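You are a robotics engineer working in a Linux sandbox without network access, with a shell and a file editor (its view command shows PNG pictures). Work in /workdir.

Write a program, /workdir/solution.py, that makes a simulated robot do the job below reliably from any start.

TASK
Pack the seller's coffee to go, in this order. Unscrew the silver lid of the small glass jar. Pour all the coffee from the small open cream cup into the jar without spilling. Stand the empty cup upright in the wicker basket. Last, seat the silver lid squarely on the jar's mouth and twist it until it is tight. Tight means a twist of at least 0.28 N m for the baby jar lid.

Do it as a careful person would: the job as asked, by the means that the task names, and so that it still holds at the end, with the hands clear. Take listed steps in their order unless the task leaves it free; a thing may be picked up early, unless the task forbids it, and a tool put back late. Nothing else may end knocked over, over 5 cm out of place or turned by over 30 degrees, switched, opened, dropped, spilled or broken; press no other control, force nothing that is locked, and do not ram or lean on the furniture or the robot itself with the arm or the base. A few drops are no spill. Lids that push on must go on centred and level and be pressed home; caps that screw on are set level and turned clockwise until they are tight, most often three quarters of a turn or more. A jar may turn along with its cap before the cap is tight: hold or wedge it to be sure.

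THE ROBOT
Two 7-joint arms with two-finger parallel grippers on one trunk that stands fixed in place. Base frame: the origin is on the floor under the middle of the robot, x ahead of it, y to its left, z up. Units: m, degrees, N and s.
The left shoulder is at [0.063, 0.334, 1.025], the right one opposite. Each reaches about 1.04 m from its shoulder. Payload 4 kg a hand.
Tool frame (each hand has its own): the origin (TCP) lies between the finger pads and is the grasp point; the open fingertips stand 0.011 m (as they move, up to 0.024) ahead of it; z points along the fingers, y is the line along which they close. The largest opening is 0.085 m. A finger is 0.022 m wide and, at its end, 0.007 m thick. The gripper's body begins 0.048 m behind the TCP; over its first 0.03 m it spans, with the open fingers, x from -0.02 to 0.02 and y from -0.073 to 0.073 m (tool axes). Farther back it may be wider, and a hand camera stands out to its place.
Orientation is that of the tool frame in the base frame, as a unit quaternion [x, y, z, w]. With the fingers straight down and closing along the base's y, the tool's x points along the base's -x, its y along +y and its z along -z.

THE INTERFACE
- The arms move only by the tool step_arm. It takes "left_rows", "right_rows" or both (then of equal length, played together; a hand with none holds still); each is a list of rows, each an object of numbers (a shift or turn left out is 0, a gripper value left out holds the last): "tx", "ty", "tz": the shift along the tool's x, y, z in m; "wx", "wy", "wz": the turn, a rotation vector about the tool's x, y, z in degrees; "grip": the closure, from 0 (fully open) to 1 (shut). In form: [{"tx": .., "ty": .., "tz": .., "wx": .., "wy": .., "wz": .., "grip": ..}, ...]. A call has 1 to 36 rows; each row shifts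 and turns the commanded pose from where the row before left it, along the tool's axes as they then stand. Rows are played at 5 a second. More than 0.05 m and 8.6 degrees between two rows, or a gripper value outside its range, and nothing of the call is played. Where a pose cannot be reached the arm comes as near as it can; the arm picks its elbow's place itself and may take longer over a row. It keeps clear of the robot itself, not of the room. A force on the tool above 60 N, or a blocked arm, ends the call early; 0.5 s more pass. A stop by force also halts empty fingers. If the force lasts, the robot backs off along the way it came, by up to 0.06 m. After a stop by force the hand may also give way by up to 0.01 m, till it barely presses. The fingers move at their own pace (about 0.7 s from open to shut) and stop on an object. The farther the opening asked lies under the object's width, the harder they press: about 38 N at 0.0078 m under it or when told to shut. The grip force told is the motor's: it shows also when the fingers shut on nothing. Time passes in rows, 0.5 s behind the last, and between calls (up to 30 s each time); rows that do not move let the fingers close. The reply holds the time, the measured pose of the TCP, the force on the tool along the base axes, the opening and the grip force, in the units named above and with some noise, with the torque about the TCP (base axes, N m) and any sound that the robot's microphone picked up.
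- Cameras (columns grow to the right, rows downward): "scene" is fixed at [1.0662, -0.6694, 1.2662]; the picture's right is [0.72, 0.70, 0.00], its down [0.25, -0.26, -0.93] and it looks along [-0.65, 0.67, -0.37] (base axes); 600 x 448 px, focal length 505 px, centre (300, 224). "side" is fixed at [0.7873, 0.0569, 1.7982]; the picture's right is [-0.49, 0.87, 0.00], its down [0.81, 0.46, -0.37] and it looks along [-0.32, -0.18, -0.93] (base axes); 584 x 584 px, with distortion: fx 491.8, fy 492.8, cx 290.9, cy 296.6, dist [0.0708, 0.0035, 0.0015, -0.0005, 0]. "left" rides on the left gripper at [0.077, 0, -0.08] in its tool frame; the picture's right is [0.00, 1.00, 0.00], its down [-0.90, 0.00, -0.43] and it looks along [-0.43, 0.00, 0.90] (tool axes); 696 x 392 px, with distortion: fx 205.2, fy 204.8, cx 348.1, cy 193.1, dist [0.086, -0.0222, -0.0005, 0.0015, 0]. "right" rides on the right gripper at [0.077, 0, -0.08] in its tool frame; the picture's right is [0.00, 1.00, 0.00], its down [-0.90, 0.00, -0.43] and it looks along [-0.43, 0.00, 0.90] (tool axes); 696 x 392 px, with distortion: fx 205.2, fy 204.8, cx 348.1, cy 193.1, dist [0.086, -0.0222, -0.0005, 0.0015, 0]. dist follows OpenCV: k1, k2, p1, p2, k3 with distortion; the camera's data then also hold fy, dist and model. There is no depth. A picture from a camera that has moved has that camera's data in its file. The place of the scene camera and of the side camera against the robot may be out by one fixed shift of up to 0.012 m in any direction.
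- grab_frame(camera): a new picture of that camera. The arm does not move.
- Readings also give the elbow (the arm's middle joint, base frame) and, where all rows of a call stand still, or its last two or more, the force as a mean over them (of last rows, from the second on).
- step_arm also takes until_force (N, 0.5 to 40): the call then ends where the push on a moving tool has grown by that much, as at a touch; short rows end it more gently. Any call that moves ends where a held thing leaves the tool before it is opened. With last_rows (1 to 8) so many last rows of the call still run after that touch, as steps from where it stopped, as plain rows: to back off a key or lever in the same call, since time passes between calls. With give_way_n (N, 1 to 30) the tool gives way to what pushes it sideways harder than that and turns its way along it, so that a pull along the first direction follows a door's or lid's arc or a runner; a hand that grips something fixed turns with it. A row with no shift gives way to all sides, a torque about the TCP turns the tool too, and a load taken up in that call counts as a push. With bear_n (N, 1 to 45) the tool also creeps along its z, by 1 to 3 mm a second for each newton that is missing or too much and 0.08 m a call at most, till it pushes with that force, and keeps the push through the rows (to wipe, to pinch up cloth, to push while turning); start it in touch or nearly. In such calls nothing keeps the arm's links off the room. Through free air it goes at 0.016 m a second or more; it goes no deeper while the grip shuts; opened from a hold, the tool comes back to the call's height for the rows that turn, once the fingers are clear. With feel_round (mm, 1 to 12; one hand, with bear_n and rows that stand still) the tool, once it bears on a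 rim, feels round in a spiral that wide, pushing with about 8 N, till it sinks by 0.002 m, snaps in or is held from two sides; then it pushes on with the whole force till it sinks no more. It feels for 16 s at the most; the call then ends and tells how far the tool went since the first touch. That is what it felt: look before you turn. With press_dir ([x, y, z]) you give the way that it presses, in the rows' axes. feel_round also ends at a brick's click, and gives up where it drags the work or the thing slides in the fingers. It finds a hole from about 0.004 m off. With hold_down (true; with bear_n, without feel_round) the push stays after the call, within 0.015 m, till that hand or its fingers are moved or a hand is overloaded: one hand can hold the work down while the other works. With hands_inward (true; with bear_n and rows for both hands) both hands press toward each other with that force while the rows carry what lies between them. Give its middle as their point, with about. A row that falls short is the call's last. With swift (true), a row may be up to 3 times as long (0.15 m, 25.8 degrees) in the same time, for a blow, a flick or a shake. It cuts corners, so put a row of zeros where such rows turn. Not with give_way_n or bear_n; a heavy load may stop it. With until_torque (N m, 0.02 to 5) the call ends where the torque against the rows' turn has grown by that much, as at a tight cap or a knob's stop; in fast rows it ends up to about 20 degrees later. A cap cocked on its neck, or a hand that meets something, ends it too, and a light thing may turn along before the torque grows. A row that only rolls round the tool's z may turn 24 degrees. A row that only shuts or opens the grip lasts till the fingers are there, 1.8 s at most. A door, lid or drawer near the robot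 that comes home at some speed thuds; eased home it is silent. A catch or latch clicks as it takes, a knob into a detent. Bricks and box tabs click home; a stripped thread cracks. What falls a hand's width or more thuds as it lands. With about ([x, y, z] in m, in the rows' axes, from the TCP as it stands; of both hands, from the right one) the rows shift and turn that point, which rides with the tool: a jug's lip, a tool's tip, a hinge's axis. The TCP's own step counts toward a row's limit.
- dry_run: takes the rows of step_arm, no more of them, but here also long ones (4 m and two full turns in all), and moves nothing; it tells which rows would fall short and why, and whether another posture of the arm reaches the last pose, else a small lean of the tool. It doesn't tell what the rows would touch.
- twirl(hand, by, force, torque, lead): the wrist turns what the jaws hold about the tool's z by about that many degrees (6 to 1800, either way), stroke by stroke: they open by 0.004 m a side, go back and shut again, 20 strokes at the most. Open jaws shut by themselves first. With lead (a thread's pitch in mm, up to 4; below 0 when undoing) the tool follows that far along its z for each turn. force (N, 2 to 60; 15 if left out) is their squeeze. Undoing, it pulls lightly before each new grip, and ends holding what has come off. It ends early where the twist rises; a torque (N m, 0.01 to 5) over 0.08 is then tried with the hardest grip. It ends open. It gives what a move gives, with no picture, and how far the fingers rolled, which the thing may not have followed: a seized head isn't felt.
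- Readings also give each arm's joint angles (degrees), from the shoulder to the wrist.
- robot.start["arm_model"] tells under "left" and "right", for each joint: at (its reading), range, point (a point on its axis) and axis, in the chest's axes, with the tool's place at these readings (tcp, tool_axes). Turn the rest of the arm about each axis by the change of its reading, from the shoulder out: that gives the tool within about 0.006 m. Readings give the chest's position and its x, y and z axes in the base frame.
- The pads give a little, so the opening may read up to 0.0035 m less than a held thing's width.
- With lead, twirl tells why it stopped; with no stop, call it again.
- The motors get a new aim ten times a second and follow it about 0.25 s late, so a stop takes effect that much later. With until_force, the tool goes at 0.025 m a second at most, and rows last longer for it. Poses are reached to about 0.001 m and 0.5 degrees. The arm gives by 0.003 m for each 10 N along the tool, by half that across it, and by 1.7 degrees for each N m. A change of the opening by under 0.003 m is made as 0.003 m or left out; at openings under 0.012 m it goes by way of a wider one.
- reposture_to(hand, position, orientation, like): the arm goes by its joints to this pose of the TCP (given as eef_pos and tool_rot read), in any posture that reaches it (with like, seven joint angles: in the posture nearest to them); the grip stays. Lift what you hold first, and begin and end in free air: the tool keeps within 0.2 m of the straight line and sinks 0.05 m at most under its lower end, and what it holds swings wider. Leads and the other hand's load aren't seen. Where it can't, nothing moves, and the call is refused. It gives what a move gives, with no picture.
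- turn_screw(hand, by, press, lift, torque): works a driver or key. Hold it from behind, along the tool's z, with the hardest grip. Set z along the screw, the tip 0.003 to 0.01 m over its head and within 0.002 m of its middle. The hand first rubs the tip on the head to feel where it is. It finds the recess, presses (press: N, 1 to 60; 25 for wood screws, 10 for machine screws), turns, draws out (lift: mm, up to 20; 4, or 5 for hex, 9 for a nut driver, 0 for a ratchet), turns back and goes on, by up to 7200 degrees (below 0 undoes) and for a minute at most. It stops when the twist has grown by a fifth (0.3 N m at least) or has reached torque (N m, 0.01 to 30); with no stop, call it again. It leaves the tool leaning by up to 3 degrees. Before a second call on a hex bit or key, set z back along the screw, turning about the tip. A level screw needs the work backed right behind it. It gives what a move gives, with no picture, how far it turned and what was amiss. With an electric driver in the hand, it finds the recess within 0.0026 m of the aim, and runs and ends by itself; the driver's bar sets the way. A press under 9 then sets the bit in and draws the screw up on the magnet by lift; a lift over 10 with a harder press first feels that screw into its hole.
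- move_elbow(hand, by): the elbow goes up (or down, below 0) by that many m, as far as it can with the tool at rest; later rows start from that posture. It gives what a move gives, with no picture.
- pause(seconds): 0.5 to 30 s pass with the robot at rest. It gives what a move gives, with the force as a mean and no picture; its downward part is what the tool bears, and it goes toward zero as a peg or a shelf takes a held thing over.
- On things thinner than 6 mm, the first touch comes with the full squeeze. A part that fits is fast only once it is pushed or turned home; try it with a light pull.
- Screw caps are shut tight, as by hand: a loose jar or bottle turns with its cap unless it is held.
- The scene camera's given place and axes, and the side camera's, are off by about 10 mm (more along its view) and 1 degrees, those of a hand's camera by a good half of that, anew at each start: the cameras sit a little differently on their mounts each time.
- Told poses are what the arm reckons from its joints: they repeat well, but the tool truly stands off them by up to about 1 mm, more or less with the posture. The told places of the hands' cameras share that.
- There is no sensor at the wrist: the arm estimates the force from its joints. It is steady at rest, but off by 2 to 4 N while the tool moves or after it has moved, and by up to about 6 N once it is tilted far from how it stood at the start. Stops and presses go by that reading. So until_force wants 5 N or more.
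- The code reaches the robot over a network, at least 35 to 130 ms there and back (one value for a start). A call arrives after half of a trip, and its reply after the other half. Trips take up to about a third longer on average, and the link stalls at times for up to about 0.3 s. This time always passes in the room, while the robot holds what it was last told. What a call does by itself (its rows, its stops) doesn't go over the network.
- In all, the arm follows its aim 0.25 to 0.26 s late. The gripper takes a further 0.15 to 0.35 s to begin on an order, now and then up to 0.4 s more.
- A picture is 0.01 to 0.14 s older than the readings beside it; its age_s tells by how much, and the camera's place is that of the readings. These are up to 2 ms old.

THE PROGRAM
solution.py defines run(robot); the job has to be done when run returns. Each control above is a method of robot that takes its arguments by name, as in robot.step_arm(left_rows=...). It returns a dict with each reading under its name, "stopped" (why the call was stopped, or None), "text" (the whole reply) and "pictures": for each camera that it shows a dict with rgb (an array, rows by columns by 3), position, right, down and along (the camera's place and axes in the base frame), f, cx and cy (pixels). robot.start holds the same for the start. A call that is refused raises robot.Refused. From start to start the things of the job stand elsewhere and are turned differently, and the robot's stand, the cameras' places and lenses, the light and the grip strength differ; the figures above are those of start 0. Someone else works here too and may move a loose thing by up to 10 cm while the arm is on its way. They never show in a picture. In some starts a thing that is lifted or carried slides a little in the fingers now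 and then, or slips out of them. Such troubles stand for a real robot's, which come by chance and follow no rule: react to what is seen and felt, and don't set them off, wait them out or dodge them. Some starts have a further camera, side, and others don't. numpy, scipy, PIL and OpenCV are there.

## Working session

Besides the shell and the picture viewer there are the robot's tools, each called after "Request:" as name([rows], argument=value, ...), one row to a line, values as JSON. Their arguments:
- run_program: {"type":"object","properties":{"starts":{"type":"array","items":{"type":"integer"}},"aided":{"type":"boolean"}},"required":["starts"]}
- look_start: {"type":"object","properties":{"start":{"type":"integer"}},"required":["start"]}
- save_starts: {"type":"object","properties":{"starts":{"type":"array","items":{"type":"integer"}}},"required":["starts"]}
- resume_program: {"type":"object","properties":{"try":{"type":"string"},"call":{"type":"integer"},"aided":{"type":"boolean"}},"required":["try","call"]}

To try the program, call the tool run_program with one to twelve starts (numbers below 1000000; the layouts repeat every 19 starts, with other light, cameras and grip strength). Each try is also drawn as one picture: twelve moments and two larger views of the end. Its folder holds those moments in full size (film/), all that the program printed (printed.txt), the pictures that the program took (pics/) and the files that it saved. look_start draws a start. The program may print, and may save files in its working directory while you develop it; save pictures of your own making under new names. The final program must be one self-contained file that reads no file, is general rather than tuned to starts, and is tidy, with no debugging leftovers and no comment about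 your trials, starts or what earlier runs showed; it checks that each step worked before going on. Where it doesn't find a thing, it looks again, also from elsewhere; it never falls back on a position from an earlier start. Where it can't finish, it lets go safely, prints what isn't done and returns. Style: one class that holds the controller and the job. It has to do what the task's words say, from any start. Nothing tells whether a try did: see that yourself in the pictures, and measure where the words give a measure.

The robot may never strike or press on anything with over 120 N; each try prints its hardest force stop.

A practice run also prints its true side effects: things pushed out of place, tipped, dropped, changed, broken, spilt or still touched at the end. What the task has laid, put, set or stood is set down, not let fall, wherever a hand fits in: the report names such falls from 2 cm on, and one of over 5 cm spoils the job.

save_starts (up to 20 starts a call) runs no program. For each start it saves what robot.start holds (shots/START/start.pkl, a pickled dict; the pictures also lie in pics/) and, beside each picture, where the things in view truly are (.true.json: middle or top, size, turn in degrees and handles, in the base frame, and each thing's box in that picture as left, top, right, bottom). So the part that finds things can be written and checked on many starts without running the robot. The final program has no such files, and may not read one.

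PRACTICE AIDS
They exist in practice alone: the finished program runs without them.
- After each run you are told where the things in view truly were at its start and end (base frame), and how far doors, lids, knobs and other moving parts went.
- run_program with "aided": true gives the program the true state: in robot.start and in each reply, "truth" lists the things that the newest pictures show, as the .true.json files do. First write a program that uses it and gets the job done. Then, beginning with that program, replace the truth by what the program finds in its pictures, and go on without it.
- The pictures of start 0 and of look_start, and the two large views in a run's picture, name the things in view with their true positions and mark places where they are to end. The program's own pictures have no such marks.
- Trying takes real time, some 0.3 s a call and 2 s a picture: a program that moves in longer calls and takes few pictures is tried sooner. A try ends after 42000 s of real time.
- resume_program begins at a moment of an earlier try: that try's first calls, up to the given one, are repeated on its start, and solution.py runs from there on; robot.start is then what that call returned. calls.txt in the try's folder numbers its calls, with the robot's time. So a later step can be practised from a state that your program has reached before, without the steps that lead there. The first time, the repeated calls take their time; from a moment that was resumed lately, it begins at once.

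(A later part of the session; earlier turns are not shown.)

View /workdir/v/a.png

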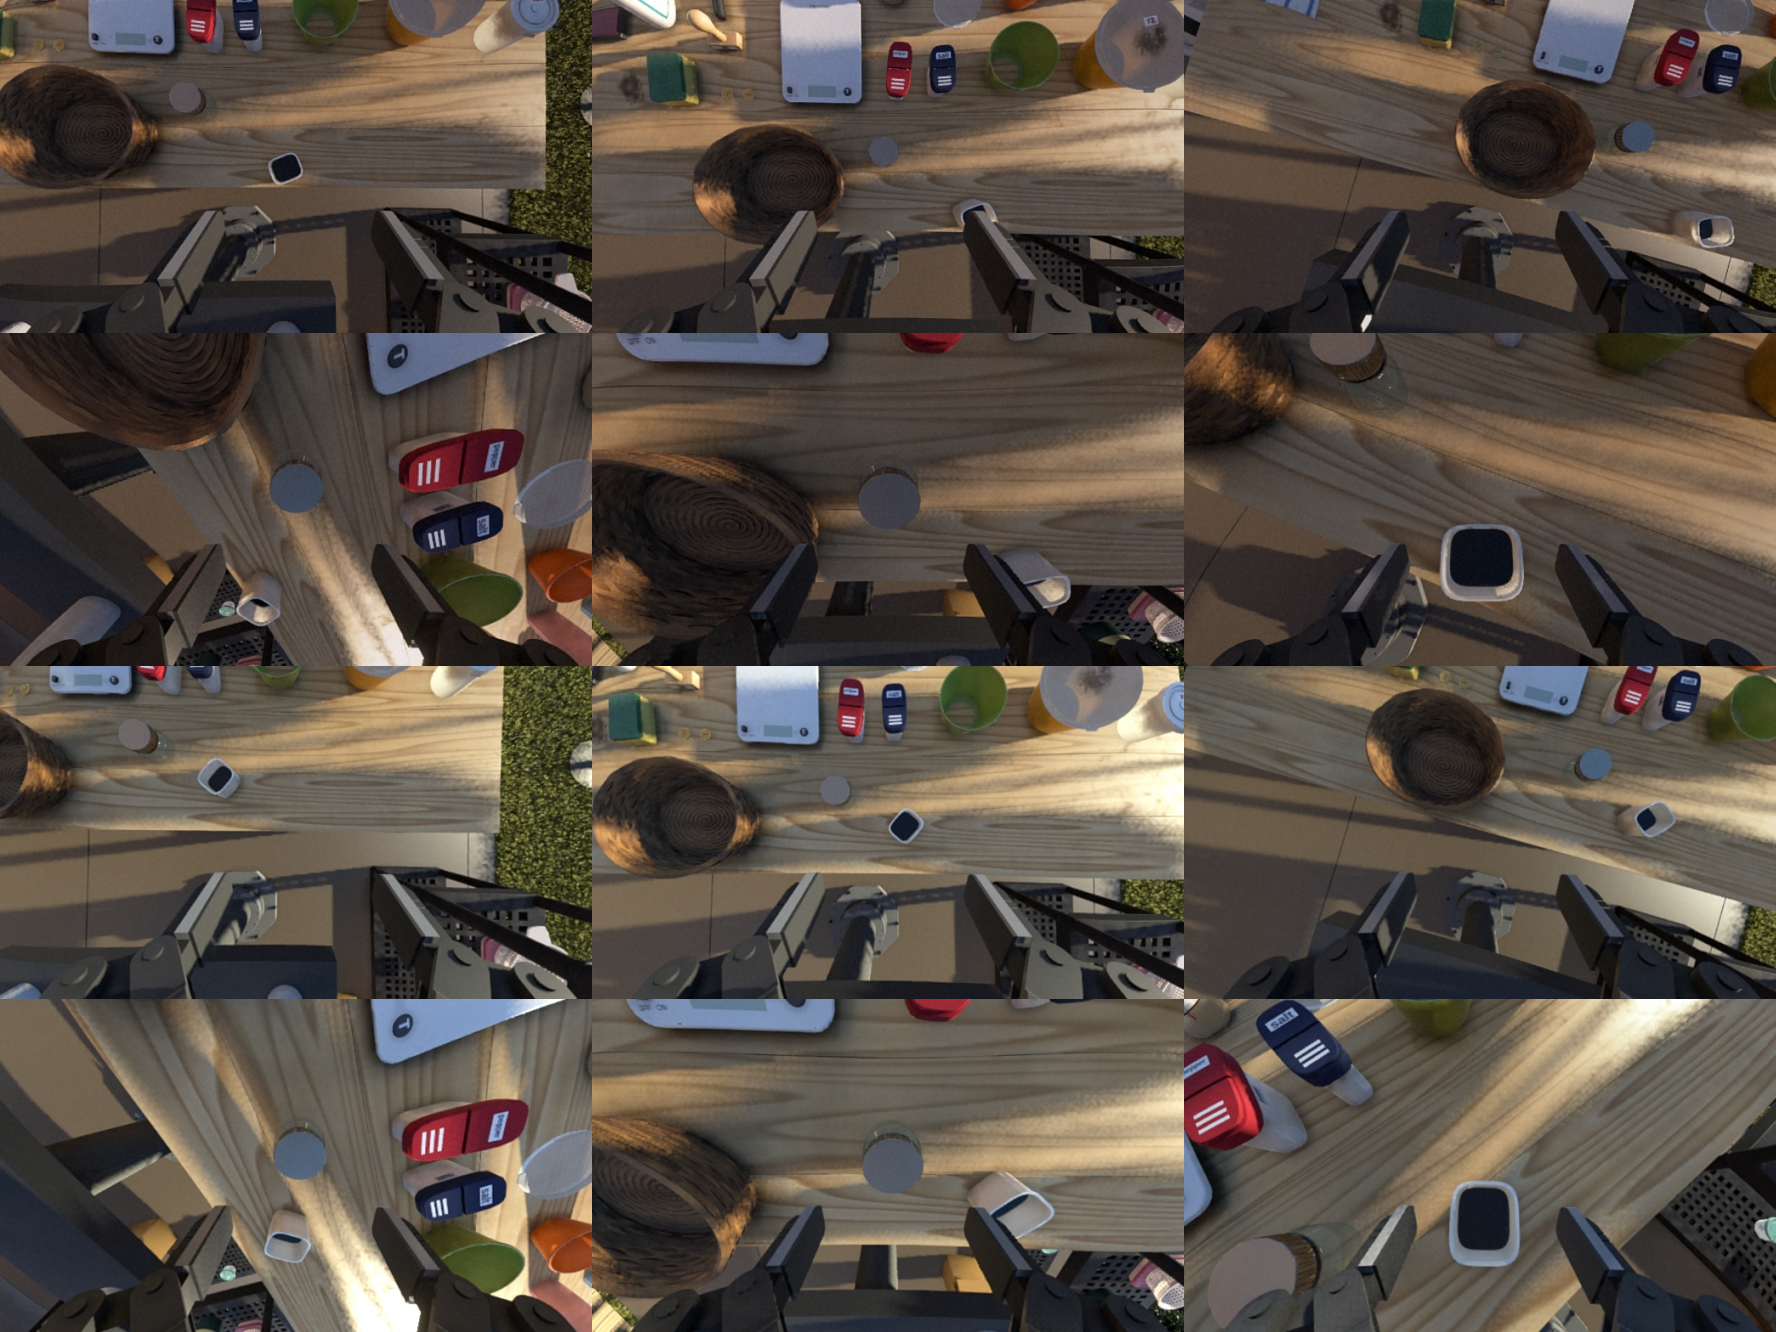

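```bash
cd /workdir; ls; ls dev runs; cat dev/base.py
```

```text
dev
mont.py
pics
runs
shots
solution.py
start0
tools_summ.py
v
dev:
base.py
e1.py
e2.py
e3.py
e4.py
e5.py
e6.py
e7.py
e8.py
e9.py
geo.py
vis.py

runs:
002_start0
003_start0
004_start0
005_start0
006_start0
007_start0
008_start0
009_start0
010_start19
010_start20
010_start21
010_start22
010_start23
010_start24
010_start25
010_start26
010_start27
010_start28
import numpy as np, cv2, json, pickle, time
from scipy.spatial.transform import Rotation as Rot

def ori(az, pitch):
    a, p = np.radians(az), np.radians(pitch)
    z = np.array([np.cos(p)*np.cos(a), np.cos(p)*np.sin(a), -np.sin(p)])
    x = np.array([np.sin(p)*np.cos(a), np.sin(p)*np.sin(a), np.cos(p)])
    return np.column_stack([x, np.cross(z, x), z])

class Kin:
    def __init__(s, start, hand):
        m = start['arm_model'][hand]
        C = np.array(start['chest axes']).T; c = np.array(start['chest position'])
        s.at = np.array(m['at']); s.rng = np.array(m['range'])
        s.pt = np.array(m['point']) @ C.T + c; s.ax = np.array(m['axis']) @ C.T
        s.ax /= np.linalg.norm(s.ax, axis=1)[:, None]
        s.tcp = C @ np.array(m['tcp']) + c
        s.R0 = Rot.from_matrix(C @ np.array(m['tool_axes']).T).as_matrix()
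    def fk(s, q):
        R = np.eye(3); t = np.zeros(3); P = []; A = []
        Rs = Rot.from_rotvec(s.ax * np.radians(q - s.at)[:, None]).as_matrix()
        for i in range(7):
            P.append(R @ s.pt[i] + t); A.append(R @ s.ax[i])
            t = t + R @ (s.pt[i] - Rs[i] @ s.pt[i]); R = R @ Rs[i]
        return R @ s.tcp + t, R @ s.R0, np.array(P), np.array(A)
    def ik(s, p, R, q, n=60):
        q = np.array(q, float)
        for _ in range(n):
            pc, Rc, P, A = s.fk(q)
            e = np.r_[p - pc, 0.3 * Rot.from_matrix(R @ Rc.T).as_rotvec()]
            if np.linalg.norm(e) < 3e-4: break
            J = np.vstack([np.cross(A, pc - P).T, 0.3 * A.T])
            d = np.degrees(J.T @ np.linalg.solve(J @ J.T + 1e-4 * np.eye(6), e))
            d *= min(1, 15 / np.abs(d).max())
            q = np.clip(q + d, s.rng[:, 0] + 2, s.rng[:, 1] - 2)
        return q, np.linalg.norm(e)

class Dev:
    def __init__(s, robot):
        s.r = robot; s.s = robot.start; s.truth = {}; s.note(robot.start); s.shots = []
    def note(s, rep):
        if 'left_eef_pos' in rep: s.s = rep
        for t in (rep.get('truth') or []):
            if isinstance(t, dict): s.truth[t['name'] + ('_top' if 'top' in t else '')] = t
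        return rep
    def pose(s, h):
        return np.array(s.s[h + '_eef_pos']), Rot.from_quat(s.s[h + '_tool_rot']).as_matrix()
    def q(s, h): return np.array(s.s[h + '_joint angles'])
    def rows(s, p0, R0, way, step=0.04, turn=8):
        out = []
        for p1, R1 in way:
            w = Rot.from_matrix(R0.T @ R1).as_rotvec()
            n = max(1, int(np.ceil(max(np.linalg.norm(p1 - p0) / step, np.degrees(np.linalg.norm(w)) / turn))))
            dR = Rot.from_rotvec(w / n).as_matrix(); R = R0
            for k in range(n):
                t = R.T @ (p1 - p0) / n
                out.append(dict(zip(('tx', 'ty', 'tz', 'wx', 'wy', 'wz'), map(float, np.r_[t, np.degrees(w / n)]))))
                R = R @ dR
            p0, R0 = p1, R1
        return out
    def play(s, h, rows, **kw):
        for i in range(0, len(rows), 36):
            rep = s.note(s.r.step_arm(**{h + '_rows': rows[i:i + 36]}, **kw))
            if rep['stopped']:
                print('STOP', h, rep['stopped']); break
        return rep
    def go(s, h, p, R=None, step=0.04, turn=8, **kw):
        p0, R0 = s.pose(h); R = R0 if R is None else R; p = np.array(p, float)
        rep = s.play(h, s.rows(p0, R0, [(p, R)], step, turn), **kw)
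        s.say(h, p, R); return rep
    def say(s, h, p=None, R=None):
        p1, R1 = s.pose(h)
        e = '' if p is None else 'err %s mm %.1f deg' % (np.round((p1 - p) * 1e3, 1), np.degrees(Rot.from_matrix(R1.T @ R).magnitude()))
        print('t=%.1f' % s.s['t'], h, p1, e, 'q', s.q(h), 'F', s.s[h + '_contact_force'], 'T', s.s[h + '_ft_torque'], 'w', s.s[h + '_grip_width'], s.s[h + '_finger_force'])
    def grip(s, h, g):
        rep = s.play(h, [{'grip': g}]); s.say(h); return rep
    def post(s, h, p, R, like=None):
        kw = {} if like is None else {'like': [float(v) for v in like]}
        rep = s.note(s.r.reposture_to(hand=h, position=[float(v) for v in p], orientation=[float(v) for v in Rot.from_matrix(R).as_quat()], **kw))
        s.say(h, np.array(p), R); return rep
    def extra(s, rep):
        print('   |', ' / '.join(l for l in rep['text'].split('\n') if not l.startswith(('left_', 'right_', 'chest', 't:'))))
    def shot(s, cam, tag):
        rep = s.note(s.r.grab_frame(camera=cam)); pic = rep['pictures'][cam]
        s.shots.append(dict(tag=tag, cam=cam, pic=dict(pic), truth=dict(s.truth), state={k: v for k, v in s.s.items() if k not in ('pictures', 'text', 'truth')}))
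        cv2.imwrite('my_%s_%s.png' % (tag, cam), pic['rgb'][..., ::-1]); return pic
    def save(s): pickle.dump(s.shots, open('shots.pkl', 'wb'))
```

```bash
cd /workdir; cat dev/vis.py dev/geo.py; cat dev/e9.py; cat mont.py
```

```text
import numpy as np, cv2
def project(pic, P):
    P = np.asarray(P, float) - pic['position']
    z = P @ pic['along']; x = P @ pic['right'] / z; y = P @ pic['down'] / z
    k1, k2, p1, p2, k3 = pic.get('dist', np.zeros(5))
    r2 = x * x + y * y; g = 1 + r2 * (k1 + r2 * (k2 + r2 * k3))
    u = x * g + 2 * p1 * x * y + p2 * (r2 + 2 * x * x); v = y * g + p1 * (r2 + 2 * y * y) + 2 * p2 * x * y
    return np.stack([pic['cx'] + pic['f'] * u, pic['cy'] + pic.get('fy', pic['f']) * v], -1)
def plan(pic, c, z, half, res, yaw=0):
    n = int(round(half / res)); g = np.arange(-n, n + 1) * res
    A, B = np.meshgrid(g, g, indexing='ij'); a = np.radians(yaw)
    P = np.stack([c[0] + A * np.cos(a) - B * np.sin(a), c[1] + A * np.sin(a) + B * np.cos(a), np.full(A.shape, z)], -1)
    uv = project(pic, P).astype('f4')
    return cv2.remap(pic['rgb'], uv[..., 0], uv[..., 1], cv2.INTER_CUBIC)
exec(open('dev/base.py').read())
def box(x, y, z, s=0.008):
    g = [np.linspace(a, b, max(2, int(np.ceil((b - a) / s)) + 1)) for a, b in (x, y, z)]
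    return np.stack(np.meshgrid(*g), -1).reshape(-1, 3)
def parts(w):
    h = w / 2; P = {}
    m = lambda a: np.vstack([a, a * [1, -1, 1]])
    P['pad'] = m(box((-.011, .011), (h, h + .008), (-.022, .018)))
    P['link'] = m(np.vstack([box((-.014, .014), (h, h + .016), (-.035, -.02)), box((-.014, .014), (h, h + .03), (-.08, -.04))]))
    P['palm'] = box((-.02, .02), (-.04, .04), (-.06, -.048))
    a = np.linspace(0, 2 * np.pi, 24, endpoint=False)
    P['body'] = np.array([[.047 * np.cos(t), .047 * np.sin(t), z] for t in a for z in np.arange(-.31, -.059, .01)])
    P['cam'] = box((.04, .1), (-.016, .016), (-.11, -.07)); P['mod'] = box((.04, .09), (-.047, .047), (-.175, -.13))
    return P
def cyl(P, r, top):
    d = np.hypot(P[:, 0], P[:, 1]) - r; dz = P[:, 2] - top
    return np.where((d < 0) & (dz < 0), np.maximum(d, dz), np.hypot(np.maximum(d, 0), np.maximum(dz, 0))).min()
t = np.linspace(0, 2 * np.pi, 180); n = 4.2
rim = np.stack([.0315 * np.sign(np.cos(t)) * abs(np.cos(t)) ** (2 / n), .0275 * np.sign(np.sin(t)) * abs(np.sin(t)) ** (2 / n), 0 * t], 1)
u = np.array([0, 0, 1.])
for th in (32, 45, 52):
  for be in (45, 35):
    R = ori(0, th); dd = np.array([np.cos(np.radians(be)), np.sin(np.radians(be)), 0])
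    lip = rim[np.argmax(rim @ dd)] + [0.002, 0, .024]
    cup = np.vstack([rim + [0.002, 0, z] for z in np.linspace(-.028, .024, 8)])
    out = []
    for a in (0, 20, 30, 40, 50, 60, 70, 80, 90, 100, 110, 118):
        M = Rot.from_rotvec(np.cross(u, dd) * np.radians(a)).as_matrix()
        h = np.interp(a, [0, 30, 50, 70, 120], [0.06, 0.042, 0.027, 0.02, 0.02])
        p = np.array([0, 0, .862 + h]) - 0.004 * dd - M @ lip
        c = {k: cyl(p + v @ (M @ R).T, .033, .862) for k, v in parts(.054).items()}
        k = min(c, key=c.get); low = min((p + v @ (M @ R).T)[:, 2].min() for v in parts(.054).values())
        out.append('%d:%s%d/c%d/z%d' % (a, k[0], c[k] * 1e3, cyl(p + cup @ M.T, .027, .862) * 1e3, (low - .8) * 1e3))
    print(th, be, ' '.join(out))
def run(robot):
    d = Dev(robot)
    KL, KR = Kin(robot.start, 'left'), Kin(robot.start, 'right')
    say = d.say; d.say = lambda *a: None
    def T(): 
        print({k: (d.truth[k].get('centre') or d.truth[k].get('top'))[:2] for k in ('baby jar', 'snack cup', 'wicker basket_top') if k in d.truth})
    T()
    p = np.array([0.36, 0.58, 1.15]); R = ori(20, 65)
    q, e = KL.ik(p, R, [-30, 10, 0, 90, 0, 50, 0]); d.post('left', p, R, q); say('left')
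    for k, (c, az) in enumerate((((0.50, -0.36, 1.22), 0), ((0.60, -0.16, 1.22), 0), ((0.50, 0.12, 1.22), 15))):
        R = ori(az, 64.5); p = np.array(c) - R @ [0.077, 0, -0.08]
        if k == 0:
            q, e = KR.ik(p, R, [0, 10, 0, 80, 0, 60, 0]); d.post('right', p, R, q)
        else: d.go('right', p, R)
        d.play('right', [{}]); d.shot('right', 's%d' % k)
    say('right')
    jar = np.array(d.truth['baby jar']['centre'])
    for k, (az, z) in enumerate(((70, 0.97), (-70, 0.97), (0, 0.94))):
        d.go('right', [jar[0], jar[1], z], ori(az, 90)); d.play('right', [{}]); d.shot('right', 'j%d' % k)
    say('right')
    cup = np.array(d.truth['snack cup']['centre']); az = (d.truth['snack cup']['yaw'] + 45) % 90 - 45
    d.go('right', [cup[0], cup[1], 0.96], ori(az, 70))
    d.go('right', [cup[0], cup[1], 0.90], ori(az, 52)); d.play('right', [{}]); d.shot('right', 'c'); say('right'); T()
    d.save()
import sys,cv2,numpy as np
def mont(files,out,cols,scale=1.0,labels=None):
    ims=[f if isinstance(f,np.ndarray) else cv2.imread(f) for f in files]
    ims=[cv2.resize(i,None,fx=scale,fy=scale,interpolation=cv2.INTER_AREA if scale<1 else cv2.INTER_CUBIC) for i in ims]
    h=max(i.shape[0] for i in ims);w=max(i.shape[1] for i in ims)
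    rows=(len(ims)+cols-1)//cols
    M=np.zeros((rows*h,cols*w,3),np.uint8)
    for k,i in enumerate(ims):
        r,c=divmod(k,cols);M[r*h:r*h+i.shape[0],c*w:c*w+i.shape[1]]=i
        if labels: cv2.putText(M,str(labels[k]),(c*w+4,r*h+16),0,0.55,(0,255,255),2)
    cv2.imwrite(out,M)
if __name__=='__main__':
    mont(sys.argv[4:],sys.argv[1],int(sys.argv[2]),float(sys.argv[3]),[f.split('/')[-1][:-4] for f in sys.argv[4:]])
```

```bash
cd /workdir; for i in 3 4 5 7 8; do echo "== e$i"; cat dev/e$i.py; done; python3 - <<'E'
import pickle,json
for s in range(19):
    import glob
    d={}
    for f in glob.glob(f'shots/{s}/*.true.json'):
        t=json.load(open(f))
        t=t['things'] if isinstance(t,dict) and 'things' in t else t
        for e in t: d[e['name']+('_top' if 'top' in e else '')]=e
    if s==0:
        for k,v in d.items(): print(k,v)
E
```

```text
== e3
def run(robot):
    d = Dev(robot)
    jar = np.array(d.truth['baby jar']['centre'])
    KL, KR = Kin(robot.start, 'left'), Kin(robot.start, 'right')
    def T():
        a, b = d.truth['baby jar'], d.truth['baby jar lid']
        print('     jar', a['centre'], a['yaw'], a['tilt'], 'lid', b['centre'], b['yaw'], b['tilt'], 'L', d.s['left_contact_force'], d.s['left_ft_torque'], d.s['left_eef_pos'])
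    p = np.array([jar[0], jar[1], 1.0]); R = ori(0, 90)
    q, e = KR.ik(p, R, [-20, 40, 0, 50, 0, 90, 0])
    rep = d.post('right', p, R, q)
    R = ori(0, 20); p = np.array([jar[0] - 0.15, jar[1], 0.95])
    q, e = KL.ik(p, R, [60, 40, 0, 100, 0, -30, 0])
    d.post('left', p, R, q)
    d.go('left', [jar[0] - 0.07, jar[1], 0.83])
    d.go('left', [jar[0] - 0.003, jar[1], 0.826], step=0.01)
    d.grip('left', 1)
    d.shot('left', 'a'); T()
    z = 0.871
    d.grip('right', 0.16)
    for k in range(7):
        d.go('right', [jar[0], jar[1], z], ori(-40, 90), step=0.02)
        d.grip('right', 1); T()
        if k == 0:
            for j in range(4):
                d.play('right', [{'wz': -1.0}] * 2); d.say('right'); T()
        z += 0.0006
        d.go('right', [jar[0], jar[1], z], ori(40, 90), turn=6); T()
        d.go('right', [jar[0], jar[1], z + 0.004], step=0.001); T()
        if d.truth['baby jar lid']['centre'][2] - d.truth['baby jar']['centre'][2] > 0.027 + z - 0.871 + 0.0028: break
        d.go('right', [jar[0], jar[1], z], step=0.002)
        d.grip('right', 0.16); T()
    d.go('right', [jar[0], jar[1], z + 0.02], step=0.003, until_force=8); T()
    d.go('right', [jar[0], jar[1], z + 0.06], ori(0, 90), step=0.01); T()
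    d.shot('left', 'e'); d.shot('right', 'e')
    d.save()
== e4
def run(robot):
    d = Dev(robot)
    print(robot.start.keys())
    jar = np.array([0.63, -0.15, 0.862]); cup = np.array([0.696, -0.38, 0.8])
    d.go('right', [0.66, -0.25, 0.935])
    d.go('right', [0.62, -0.27, 0.84])
    d.go('right', [0.62, -0.27, 0.815], step=0.002, until_force=6); print(d.truth['baby jar lid'])
    d.grip('right', 0)
    d.go('right', [0.62, -0.27, 0.93]); d.shot('right', 'lid')
    d.grip('left', 0)
    d.go('left', [0.55, -0.15, 0.85]); d.go('left', [0.48, -0.08, 0.95]); d.go('left', [0.52, 0.0, 0.95], ori(-55, 5))
    d.go('right', [0.696 - 0.04, -0.38, 0.9], ori(-16, 75)); d.shot('right', 'cup'); print(d.truth['snack cup'])
    R = ori(-16, 32); g = cup + [0, 0, 0.028]
    d.go('right', g - 0.07 * R[:, 2] + [0, 0, 0.03], R); d.go('right', g - 0.05 * R[:, 2], R)
    d.go('right', g, R, step=0.01); d.shot('right', 'pre')
    d.grip('right', 0.42); d.grip('right', 1); print(d.truth['snack cup'])
    d.go('right', g + [0, 0, 0.09], step=0.01); d.shot('right', 'held'); print(d.truth['snack cup'])
    f = np.array([np.cos(np.radians(-16)), np.sin(np.radians(-16)), 0]); l = np.array([-f[1], f[0], 0]); u = np.array([0, 0, 1.])
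    dd = (f + l) / np.sqrt(2)
    lip = 0.016 * f + 0.012 * l + 0.015 * dd + 0.024 * u
    Y = Rot.from_rotvec(u * np.radians(85 - 29)).as_matrix()
    def at(a):
        M = Y @ Rot.from_rotvec(np.cross(u, dd) * np.radians(a)).as_matrix()
        h = np.interp(a, [0, 50, 120], [0.065, 0.03, 0.025])
        return jar + [0, 0, h] - 0.006 * (Y @ dd) - M @ lip, M @ R
    d.go('right', *at(0), step=0.02, turn=5)
    d.shot('left', 'p0')
    a0 = 0
    for a in (30, 45, 55, 65, 75, 85, 95, 105, 115):
        p0, R0 = d.pose('right')
        rep = d.play('right', d.rows(p0, R0, [at(b) for b in np.arange(a0 + 1.25, a + .1, 1.25)])); d.say('right', *at(a)); d.extra(rep); a0 = a
        d.shot('left', 'p%d' % a); d.shot('right', 'p%d' % a)
        print(a, d.truth['snack cup'], d.truth['baby jar'], [k for k in d.truth if 'coff' in k or 'spil' in k])
    p0, R0 = d.pose('right')
    d.play('right', d.rows(p0, R0, [at(b) for b in np.arange(110, -1, -5)]))
    d.shot('left', 'end'); d.shot('right', 'end')
    d.save()
== e5
def run(robot):
    d = Dev(robot)
    jar = np.array([0.63, -0.15, 0.862])
    R = ori(-16, 32)
    rep = d.note(robot.move_elbow(hand='right', by=0.2)); d.say('right'); d.extra(rep)
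    d.go('left', [0.62, 0.03, 0.95], ori(-85, 5))
    f = np.array([np.cos(np.radians(-16)), np.sin(np.radians(-16)), 0]); l = np.array([-f[1], f[0], 0]); u = np.array([0, 0, 1.])
    dd = (f + l) / np.sqrt(2)
    lip = 0.016 * f + 0.012 * l + 0.015 * dd + 0.024 * u
    def at(a):
        M = Rot.from_rotvec(np.cross(u, dd) * np.radians(a)).as_matrix()
        z = (M @ R)[:, 2]
        Y = Rot.from_rotvec(u * (np.radians(18) - np.arctan2(z[1], z[0]))).as_matrix(); M = Y @ M
        h = np.interp(a, [0, 30, 50, 70, 120], HH)
        return jar + [0, 0, h] - BACK * (Y @ dd) - M @ lip, M @ R
    d.go('right', *at(0), step=0.02, turn=5)
    d.shot('left', 'p0')
    p0, R0 = d.pose('right')
    rep = d.play('right', d.rows(p0, R0, [at(b) for b in np.arange(5, 26, 5)]))
    p0, R0 = d.pose('right')
    rep = d.play('right', d.rows(p0, R0, [at(b) for b in np.arange(25 + RATE, 113, RATE)], turn=8.5)); d.say('right'); d.extra(rep)
    d.note(robot.pause(seconds=2))
    d.shot('left', 'end'); d.shot('right', 'end')
HH = [0.06, 0.042, 0.027, 0.02, 0.02]; BACK = 0.004; RATE = 3
== e7
def run(robot):
    d = Dev(robot)
    d.shot('left', 'a')
    def T(tag=''):
        a, b = d.truth['baby jar'], d.truth['baby jar lid']; p, R = d.pose('right')
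        print(tag, 'tcp', p, 'yaw %.1f' % np.degrees(np.arctan2(R[1, 0], R[0, 0])), 'Fz', d.s['right_contact_force'][2], 'Tz', d.s['right_ft_torque'][2], 'LTz', d.s['left_ft_torque'][2], 'jar', a['centre'], a['yaw'], 'lid', b['centre'], b['yaw'], b['tilt'])
    d.say = lambda *a: None
    c = np.array([0.63, -0.15])
    d.go('right', [*c, 0.89], ori(40, 90), step=0.01); T()
    d.go('right', [*c, 0.869], step=0.001, until_force=5); T('seat')
    d.shot('left', 'seat')
    z = d.pose('right')[0][2]
    for k in range(7):
        rep = d.play('right', [{'wz': 2.5, 'tz': 0.00003}] * 32, until_torque=0.25); T('turn'); z -= 0.0009
        if rep['stopped']: break
        d.grip('right', 0.16)
        d.go('right', [*c, z], ori(40, 90)); d.grip('right', 1); T('regrip')
    for k in range(14):
        rep = d.play('right', [{'wz': 1.5}, {}, {}]); T('more')
        if 'sound' in rep['text'] or 'hear' in rep['text']: d.extra(rep)
    d.grip('right', 0); T('open')
    d.shot('left', 'b')
    d.save()
== e8
def run(robot):
    d = Dev(robot)
    def T(tag=''):
        a, b = d.truth['baby jar'], d.truth['baby jar lid']; p, R = d.pose('right')
        print(tag, p[2], 'yaw %.1f' % np.degrees(np.arctan2(R[1, 0], R[0, 0])), 'Tz', d.s['right_ft_torque'][2], 'LTz', d.s['left_ft_torque'][2], 'jar', a['yaw'], 'lid', b['centre'][2], b['yaw'])
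    d.say = lambda *a: None
    c = np.array([0.63, -0.15])
    d.go('right', [*c, 0.8705], ori(40, 90)); T('open'); d.grip('right', 1); T('regrip')
    for k in range(24):
        rep = d.play('right', [{'wz': 3}, {}, {}]); T('more')
        if len([l for l in rep['text'].split('\n') if not l.startswith(('left_', 'right', 'chest', 't:'))]): d.extra(rep)
    d.grip('right', 0); T('open')
```

View /workdir/start0/pics/000_side.png

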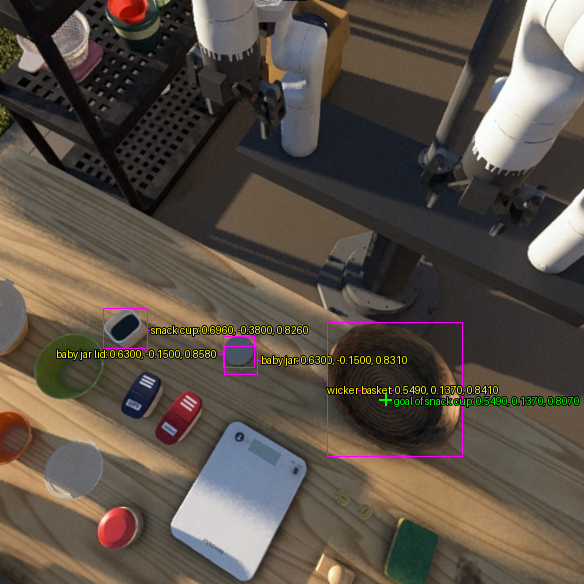

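```bash
cd /workdir; ls shots/0; cat tools_summ.py; python3 - <<'E'
import pickle,json,glob
for s in range(19):
    d={}
    for f in glob.glob(f'shots/{s}/**/*.true.json',recursive=True)+glob.glob(f'pics/*{s}*.true.json')[:0]:
        t=json.load(open(f))
        t=t['things'] if isinstance(t,dict) and 'things' in t else t
        for e in t: d[e['name']+('_top' if 'top' in e else '')]=e
    if s==0:
        for k,v in d.items(): print(k,v)
    try: print(s,'jar',d['baby jar']['centre'][:2],'cup',d['snack cup']['centre'][:2],d['snack cup']['yaw'],'basket',d['wicker basket']['centre'][:2],d['wicker basket']['yaw'])
    except Exception as e: print(s,e,list(d))
E
```

```text
pics
start.pkl
import pickle,json,glob,sys
import numpy as np
for i in map(int,sys.argv[1:]):
    s=pickle.load(open(f'shots/{i}/start.pkl','rb'))
    th={}
    for f in glob.glob(f'shots/{i}/pics/*.true.json'):
        for t in json.load(open(f))['things']:
            th[t['name']+('_top' if 'top' in t else '')]=t
    g=lambda n:(th[n].get('centre',th[n].get('top')),th[n].get('yaw')) if n in th else None
    print(i, 'side' in s['pictures'],'L',np.round(s['left_eef_pos'],2),'R',np.round(s['right_eef_pos'],2),'jar',g('baby jar'),'cup',g('snack cup'),'bas',g('wicker basket_top'), [k for k in th if k not in('baby jar','baby jar lid','snack cup','wicker basket','wicker basket_top')])
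baby jar {'name': 'baby jar', 'centre': [0.63, -0.15, 0.831], 'size': [0.066, 0.066, 0.062], 'yaw': 180.0, 'tilt': 0, 'foot_top_z': [0.8, 0.862], 'box': [239, 224, 268, 239]}
snack cup {'name': 'snack cup', 'centre': [0.696, -0.38, 0.826], 'size': [0.062, 0.054, 0.052], 'yaw': 164.0, 'tilt': 0, 'foot_top_z': [0.8, 0.852], 'box': [145, 245, 185, 280]}
wicker basket_top {'name': 'wicker basket', 'top': [0.549, 0.137, 0.807], 'size': [0.15, 0.125], 'yaw': -104.0}
wicker basket {'name': 'wicker basket', 'centre': [0.549, 0.137, 0.841], 'size': [0.262, 0.213, 0.082], 'yaw': -104.0, 'tilt': 0, 'foot_top_z': [0.8, 0.882], 'box': [308, 174, 427, 263]}
baby jar lid {'name': 'baby jar lid', 'centre': [0.63, -0.15, 0.858], 'size': [0.058, 0.058, 0.015], 'yaw': 180.0, 'tilt': 0, 'foot_top_z': [0.85, 0.865], 'box': [234, 236, 250, 249]}
0 jar [0.63, -0.15] cup [0.696, -0.38] 164.0 basket [0.549, 0.137] -104.0
1 'wicker basket' ['baby jar', 'snack cup', 'wicker basket_top']
2 jar [0.63, -0.15] cup [0.495, -0.339] 112.0 basket [0.568, 0.055] 92.0
3 jar [0.63, -0.05] cup [0.59, -0.155] -26.0 basket [0.579, 0.214] 180.0
4 'wicker basket' ['baby jar', 'snack cup', 'wicker basket_top', 'baby jar lid']
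5 jar [0.63, -0.1] cup [0.644, -0.328] 124.0 basket [0.565, 0.219] 68.0
6 jar [0.68, -0.05] cup [0.611, -0.192] 140.0 basket [0.62, 0.245] 89.0
7 jar [0.63, -0.1] cup [0.64, -0.203] 49.0 basket [0.572, 0.214] 175.0
8 jar [0.63, -0.1] cup [0.665, -0.384] 93.0 basket [0.569, 0.1] 161.0
9 jar [0.68, -0.1] cup [0.599, -0.338] -94.0 basket [0.622, 0.272] 93.0
10 jar [0.68, -0.1] cup [0.576, -0.353] -92.0 basket [0.621, 0.17] 88.0
11 jar [0.63, -0.15] cup [0.487, -0.12] -174.0 basket [0.577, 0.306] -180.0
12 jar [0.63, -0.15] cup [0.618, -0.372] -74.0 basket [0.6, 0.139] 92.0
13 jar [0.63, -0.05] cup [0.552, -0.369] -37.0 basket [0.566, 0.19] 1.0
14 jar [0.63, -0.1] cup [0.621, -0.404] 98.0 basket [0.6, 0.17] -90.0
15 jar [0.63, -0.05] cup [0.634, -0.126] 6.0 basket [0.581, 0.245] -83.0
16 jar [0.63, -0.15] cup [0.554, -0.418] -93.0 basket [0.551, 0.328] -99.0
17 jar [0.63, -0.15] cup [0.573, -0.385] 49.0 basket [0.586, 0.099] 102.0
18 jar [0.68, -0.05] cup [0.717, -0.236] -143.0 basket [0.619, 0.305] -112.0
```

```bash
cd /workdir; python3 - <<'E'
import pickle,numpy as np
s=pickle.load(open('shots/0/start.pkl','rb'))
print(s.keys())
for h in ('left','right'):
    m=s['arm_model'][h]
    for k,v in m.items(): print(h,k,np.round(np.array(v),3).tolist())
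for i in range(19):
    s=pickle.load(open(f'shots/{i}/start.pkl','rb'))
    print(i,s['chest position'],s['chest axes'][0],s['left_eef_pos'],s['right_eef_pos'],list(s['pictures']))
E
ls runs/010_start21 runs/010_start21/pics | head -50
```

```text
dict_keys(['stopped', 'text', 't', 'left_eef_pos', 'left_tool_rot', 'left_contact_force', 'left_ft_torque', 'left_grip_width', 'left_finger_force', 'left_joint angles', 'left_elbow', 'right_eef_pos', 'right_tool_rot', 'right_contact_force', 'right_ft_torque', 'right_grip_width', 'right_finger_force', 'right_joint angles', 'right_elbow', 'chest position', 'chest axes', 'pictures', 'arm_model'])
left at [34.54, 10.65, -4.07, 68.32, 0.74, 101.1, 141.65]
left range [[-175.0, 175.0], [-126.0, 126.0], [-175.0, 175.0], [2.0, 145.0], [-175.0, 175.0], [-117.0, 117.0], [-175.0, 175.0]]
left point [[0.06, 0.33, -0.128], [0.063, 0.334, 0.0], [0.099, 0.318, 0.207], [0.127, 0.291, 0.414], [0.283, 0.159, 0.454], [0.364, 0.094, 0.474], [0.364, 0.094, 0.307]]
left axis [[0.0, 0.0, -1.0], [0.567, 0.824, 0.0], [0.152, -0.105, 0.983], [0.623, 0.782, -0.013], [0.769, -0.61, 0.192], [0.621, 0.784, -0.0], [-0.001, 0.0, -1.0]]
runs/010_start21:
calls.txt
film
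film.png
my_c_right.png
my_j0_right.png
my_j1_right.png
my_j2_right.png
my_s0_right.png
my_s1_right.png
my_s2_right.png
pics
printed.txt
shots.pkl
solution.py

runs/010_start21/pics:
000_left.json
000_left.png
000_right.json
000_right.png
000_scene.json
000_scene.png
000_side.json
000_side.png
006_right.json
006_right.png
010_right.json
010_right.png
013_right.json
013_right.png
017_right.json
017_right.png
021_right.json
021_right.png
024_right.json
024_right.png
029_right.json
029_right.pngTraceback (most recent call last):
    return bound(*args, **kwds)
numpy._core._exceptions._UFuncOutputCastingError: Cannot cast ufunc 'multiply' output from dtype('float64') to dtype('bool') with casting rule 'same_kind'

During handling of the above exception, another exception occurred:

Traceback (most recent call last):
  File "<stdin>", line 6, in <module>
numpy._core._exceptions._UFuncOutputCastingError: Cannot cast ufunc 'multiply' output from dtype('float64') to dtype('bool') with casting rule 'same_kind'
```

```bash
cd /workdir; python3 - <<'E'
import pickle,numpy as np,json,glob
s=pickle.load(open('shots/0/start.pkl','rb'))
for h in ('left','right'):
    m=s['arm_model'][h]
    print(h,{k:v for k,v in m.items() if k not in('at','range','point','axis')})
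for i in range(19):
    s=pickle.load(open(f'shots/{i}/start.pkl','rb'))
    th={}
    for f in glob.glob(f'shots/{i}/pics/*.true.json'):
        for t in json.load(open(f))['things']:
            th[t['name']+('_top' if 'top' in t else '')]=t
    g=lambda n:(th[n].get('centre',th[n].get('top'))[:2],th[n].get('yaw')) if n in th else None
    print(i,s['chest position'],s['chest axes'][0],np.round(s['left_eef_pos'],2),np.round(s['right_eef_pos'],2),'side' in s['pictures'], g('baby jar'),g('snack cup'),g('wicker basket_top'))
E
python3 mont.py v/m.png 3 0.75 runs/010_start2{2,3}/my_s{0,1,2}_right.png runs/010_start2{2,3}/my_{j0,j2,c}_right.png
```

```text
left {'slides': [False, False, False, False, False, False, False], 'tcp': [0.3641, 0.0937, 0.1645], 'tool_axes': [[-1.0, 0.0009, 0.0008], [0.0009, 1.0, 0.0], [-0.0008, 0.0, -1.0]]}
right {'slides': [False, False, False, False, False, False, False], 'tcp': [0.377, -0.2636, 0.1636], 'tool_axes': [[-1.0, 0.0028, -0.0003], [0.0028, 1.0, 0.002], [0.0003, 0.002, -1.0]]}
0 [0.0001, -0.0001, 1.0248] [1.0, -0.0004, 0.0] [0.36 0.09 1.19] [ 0.38 -0.26  1.19] True ([0.63, -0.15], 180.0) ([0.696, -0.38], 164.0) ([0.549, 0.137], -104.0)
1 [0.0, 0.0, 1.0248] [1.0, -0.0004, 0.0] [0.36 0.12 1.18] [ 0.33 -0.18  1.23] True ([0.63, -0.1], 180.0) ([0.533, -0.411], 49.0) ([0.547, 0.383], -178.0)
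2 [-0.0001, 0.0003, 1.0248] [1.0, -0.0004, 0.0] [0.45 0.09 1.11] [ 0.38 -0.26  1.16] True ([0.63, -0.15], 180.0) ([0.495, -0.339], 112.0) ([0.568, 0.055], 92.0)
3 [-0.0001, -0.0002, 1.0247] [1.0, -0.0004, 0.0] [0.34 0.15 1.2 ] [ 0.34 -0.15  1.21] True ([0.63, -0.05], 180.0) ([0.59, -0.155], -26.0) ([0.579, 0.214], 180.0)
4 [-0.0003, 0.0001, 1.0248] [1.0, -0.0004, 0.0] [0.37 0.03 1.23] [ 0.38 -0.27  1.14] True ([0.63, -0.15], 180.0) ([0.654, -0.448], -125.0) ([0.555, 0.141], 102.0)
5 [0.0, 0.0001, 1.0249] [1.0, -0.0004, 0.0] [0.36 0.1  1.16] [ 0.31 -0.22  1.24] True ([0.63, -0.1], 180.0) ([0.644, -0.328], 124.0) ([0.565, 0.219], 68.0)
6 [-0.0001, -0.0001, 1.0248] [1.0, -0.0004, 0.0] [0.41 0.2  1.16] [ 0.4  -0.23  1.18] True ([0.68, -0.05], 180.0) ([0.611, -0.192], 140.0) ([0.62, 0.245], 89.0)
7 [0.0, 0.0002, 1.0248] [1.0, -0.0004, 0.0] [0.37 0.08 1.18] [ 0.45 -0.3   1.11] True ([0.63, -0.1], 180.0) ([0.64, -0.203], 49.0) ([0.572, 0.214], 175.0)
8 [0.0, 0.0, 1.0248] [1.0, -0.0004, 0.0] [0.36 0.11 1.15] [ 0.36 -0.28  1.18] True ([0.63, -0.1], 180.0) ([0.665, -0.384], 93.0) ([0.569, 0.1], 161.0)
9 [0.0, 0.0002, 1.0247] [1.0, -0.0004, 0.0] [0.43 0.15 1.11] [ 0.41 -0.2   1.11] True ([0.68, -0.1], 180.0) ([0.599, -0.338], -94.0) ([0.622, 0.272], 93.0)
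10 [-0.0001, 0.0001, 1.0249] [1.0, 0.0, 0.0] [0.35 0.13 1.16] [ 0.39 -0.24  1.18] True ([0.68, -0.1], 180.0) ([0.576, -0.353], -92.0) ([0.621, 0.17], 88.0)
11 [0.0001, -0.0, 1.0249] [1.0, 0.0, 0.0] [0.37 0.09 1.14] [ 0.4  -0.23  1.14] True ([0.63, -0.15], 180.0) ([0.487, -0.12], -174.0) ([0.577, 0.306], -180.0)
12 [0.0, -0.0, 1.0248] [1.0, -0.0004, 0.0] [0.54 0.05 1.14] [ 0.37 -0.28  1.21] True ([0.63, -0.15], 180.0) ([0.618, -0.372], -74.0) ([0.6, 0.139], 92.0)
13 [0.0001, -0.0001, 1.0247] [1.0, -0.0004, 0.0] [0.44 0.13 1.11] [ 0.32 -0.19  1.2 ] True ([0.63, -0.05], 180.0) ([0.552, -0.369], -37.0) ([0.566, 0.19], 1.0)
14 [0.0001, -0.0002, 1.0248] [1.0, -0.0004, 0.0] [0.45 0.11 1.11] [ 0.33 -0.18  1.2 ] True ([0.63, -0.1], 180.0) ([0.621, -0.404], 98.0) ([0.6, 0.17], -90.0)
15 [-0.0002, 0.0, 1.0249] [1.0, -0.0004, 0.0] [0.42 0.18 1.11] [ 0.43 -0.17  1.11] True ([0.63, -0.05], 180.0) ([0.634, -0.126], 6.0) ([0.581, 0.245], -83.0)
16 [-0.0001, 0.0, 1.0248] [1.0, -0.0004, 0.0] [0.37 0.06 1.15] [ 0.4  -0.23  1.18] True ([0.63, -0.15], 180.0) ([0.554, -0.418], -93.0) ([0.551, 0.328], -99.0)
17 [-0.0001, -0.0002, 1.0248] [1.0, -0.0004, 0.0] [0.45 0.1  1.11] [ 0.29 -0.24  1.23] True ([0.63, -0.15], 180.0) ([0.573, -0.385], 49.0) ([0.586, 0.099], 102.0)
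18 [-0.0, -0.0, 1.0248] [1.0, -0.0004, 0.0] [0.43 0.17 1.11] [ 0.35 -0.15  1.19] True ([0.68, -0.05], 180.0) ([0.717, -0.236], -143.0) ([0.619, 0.305], -112.0)
```

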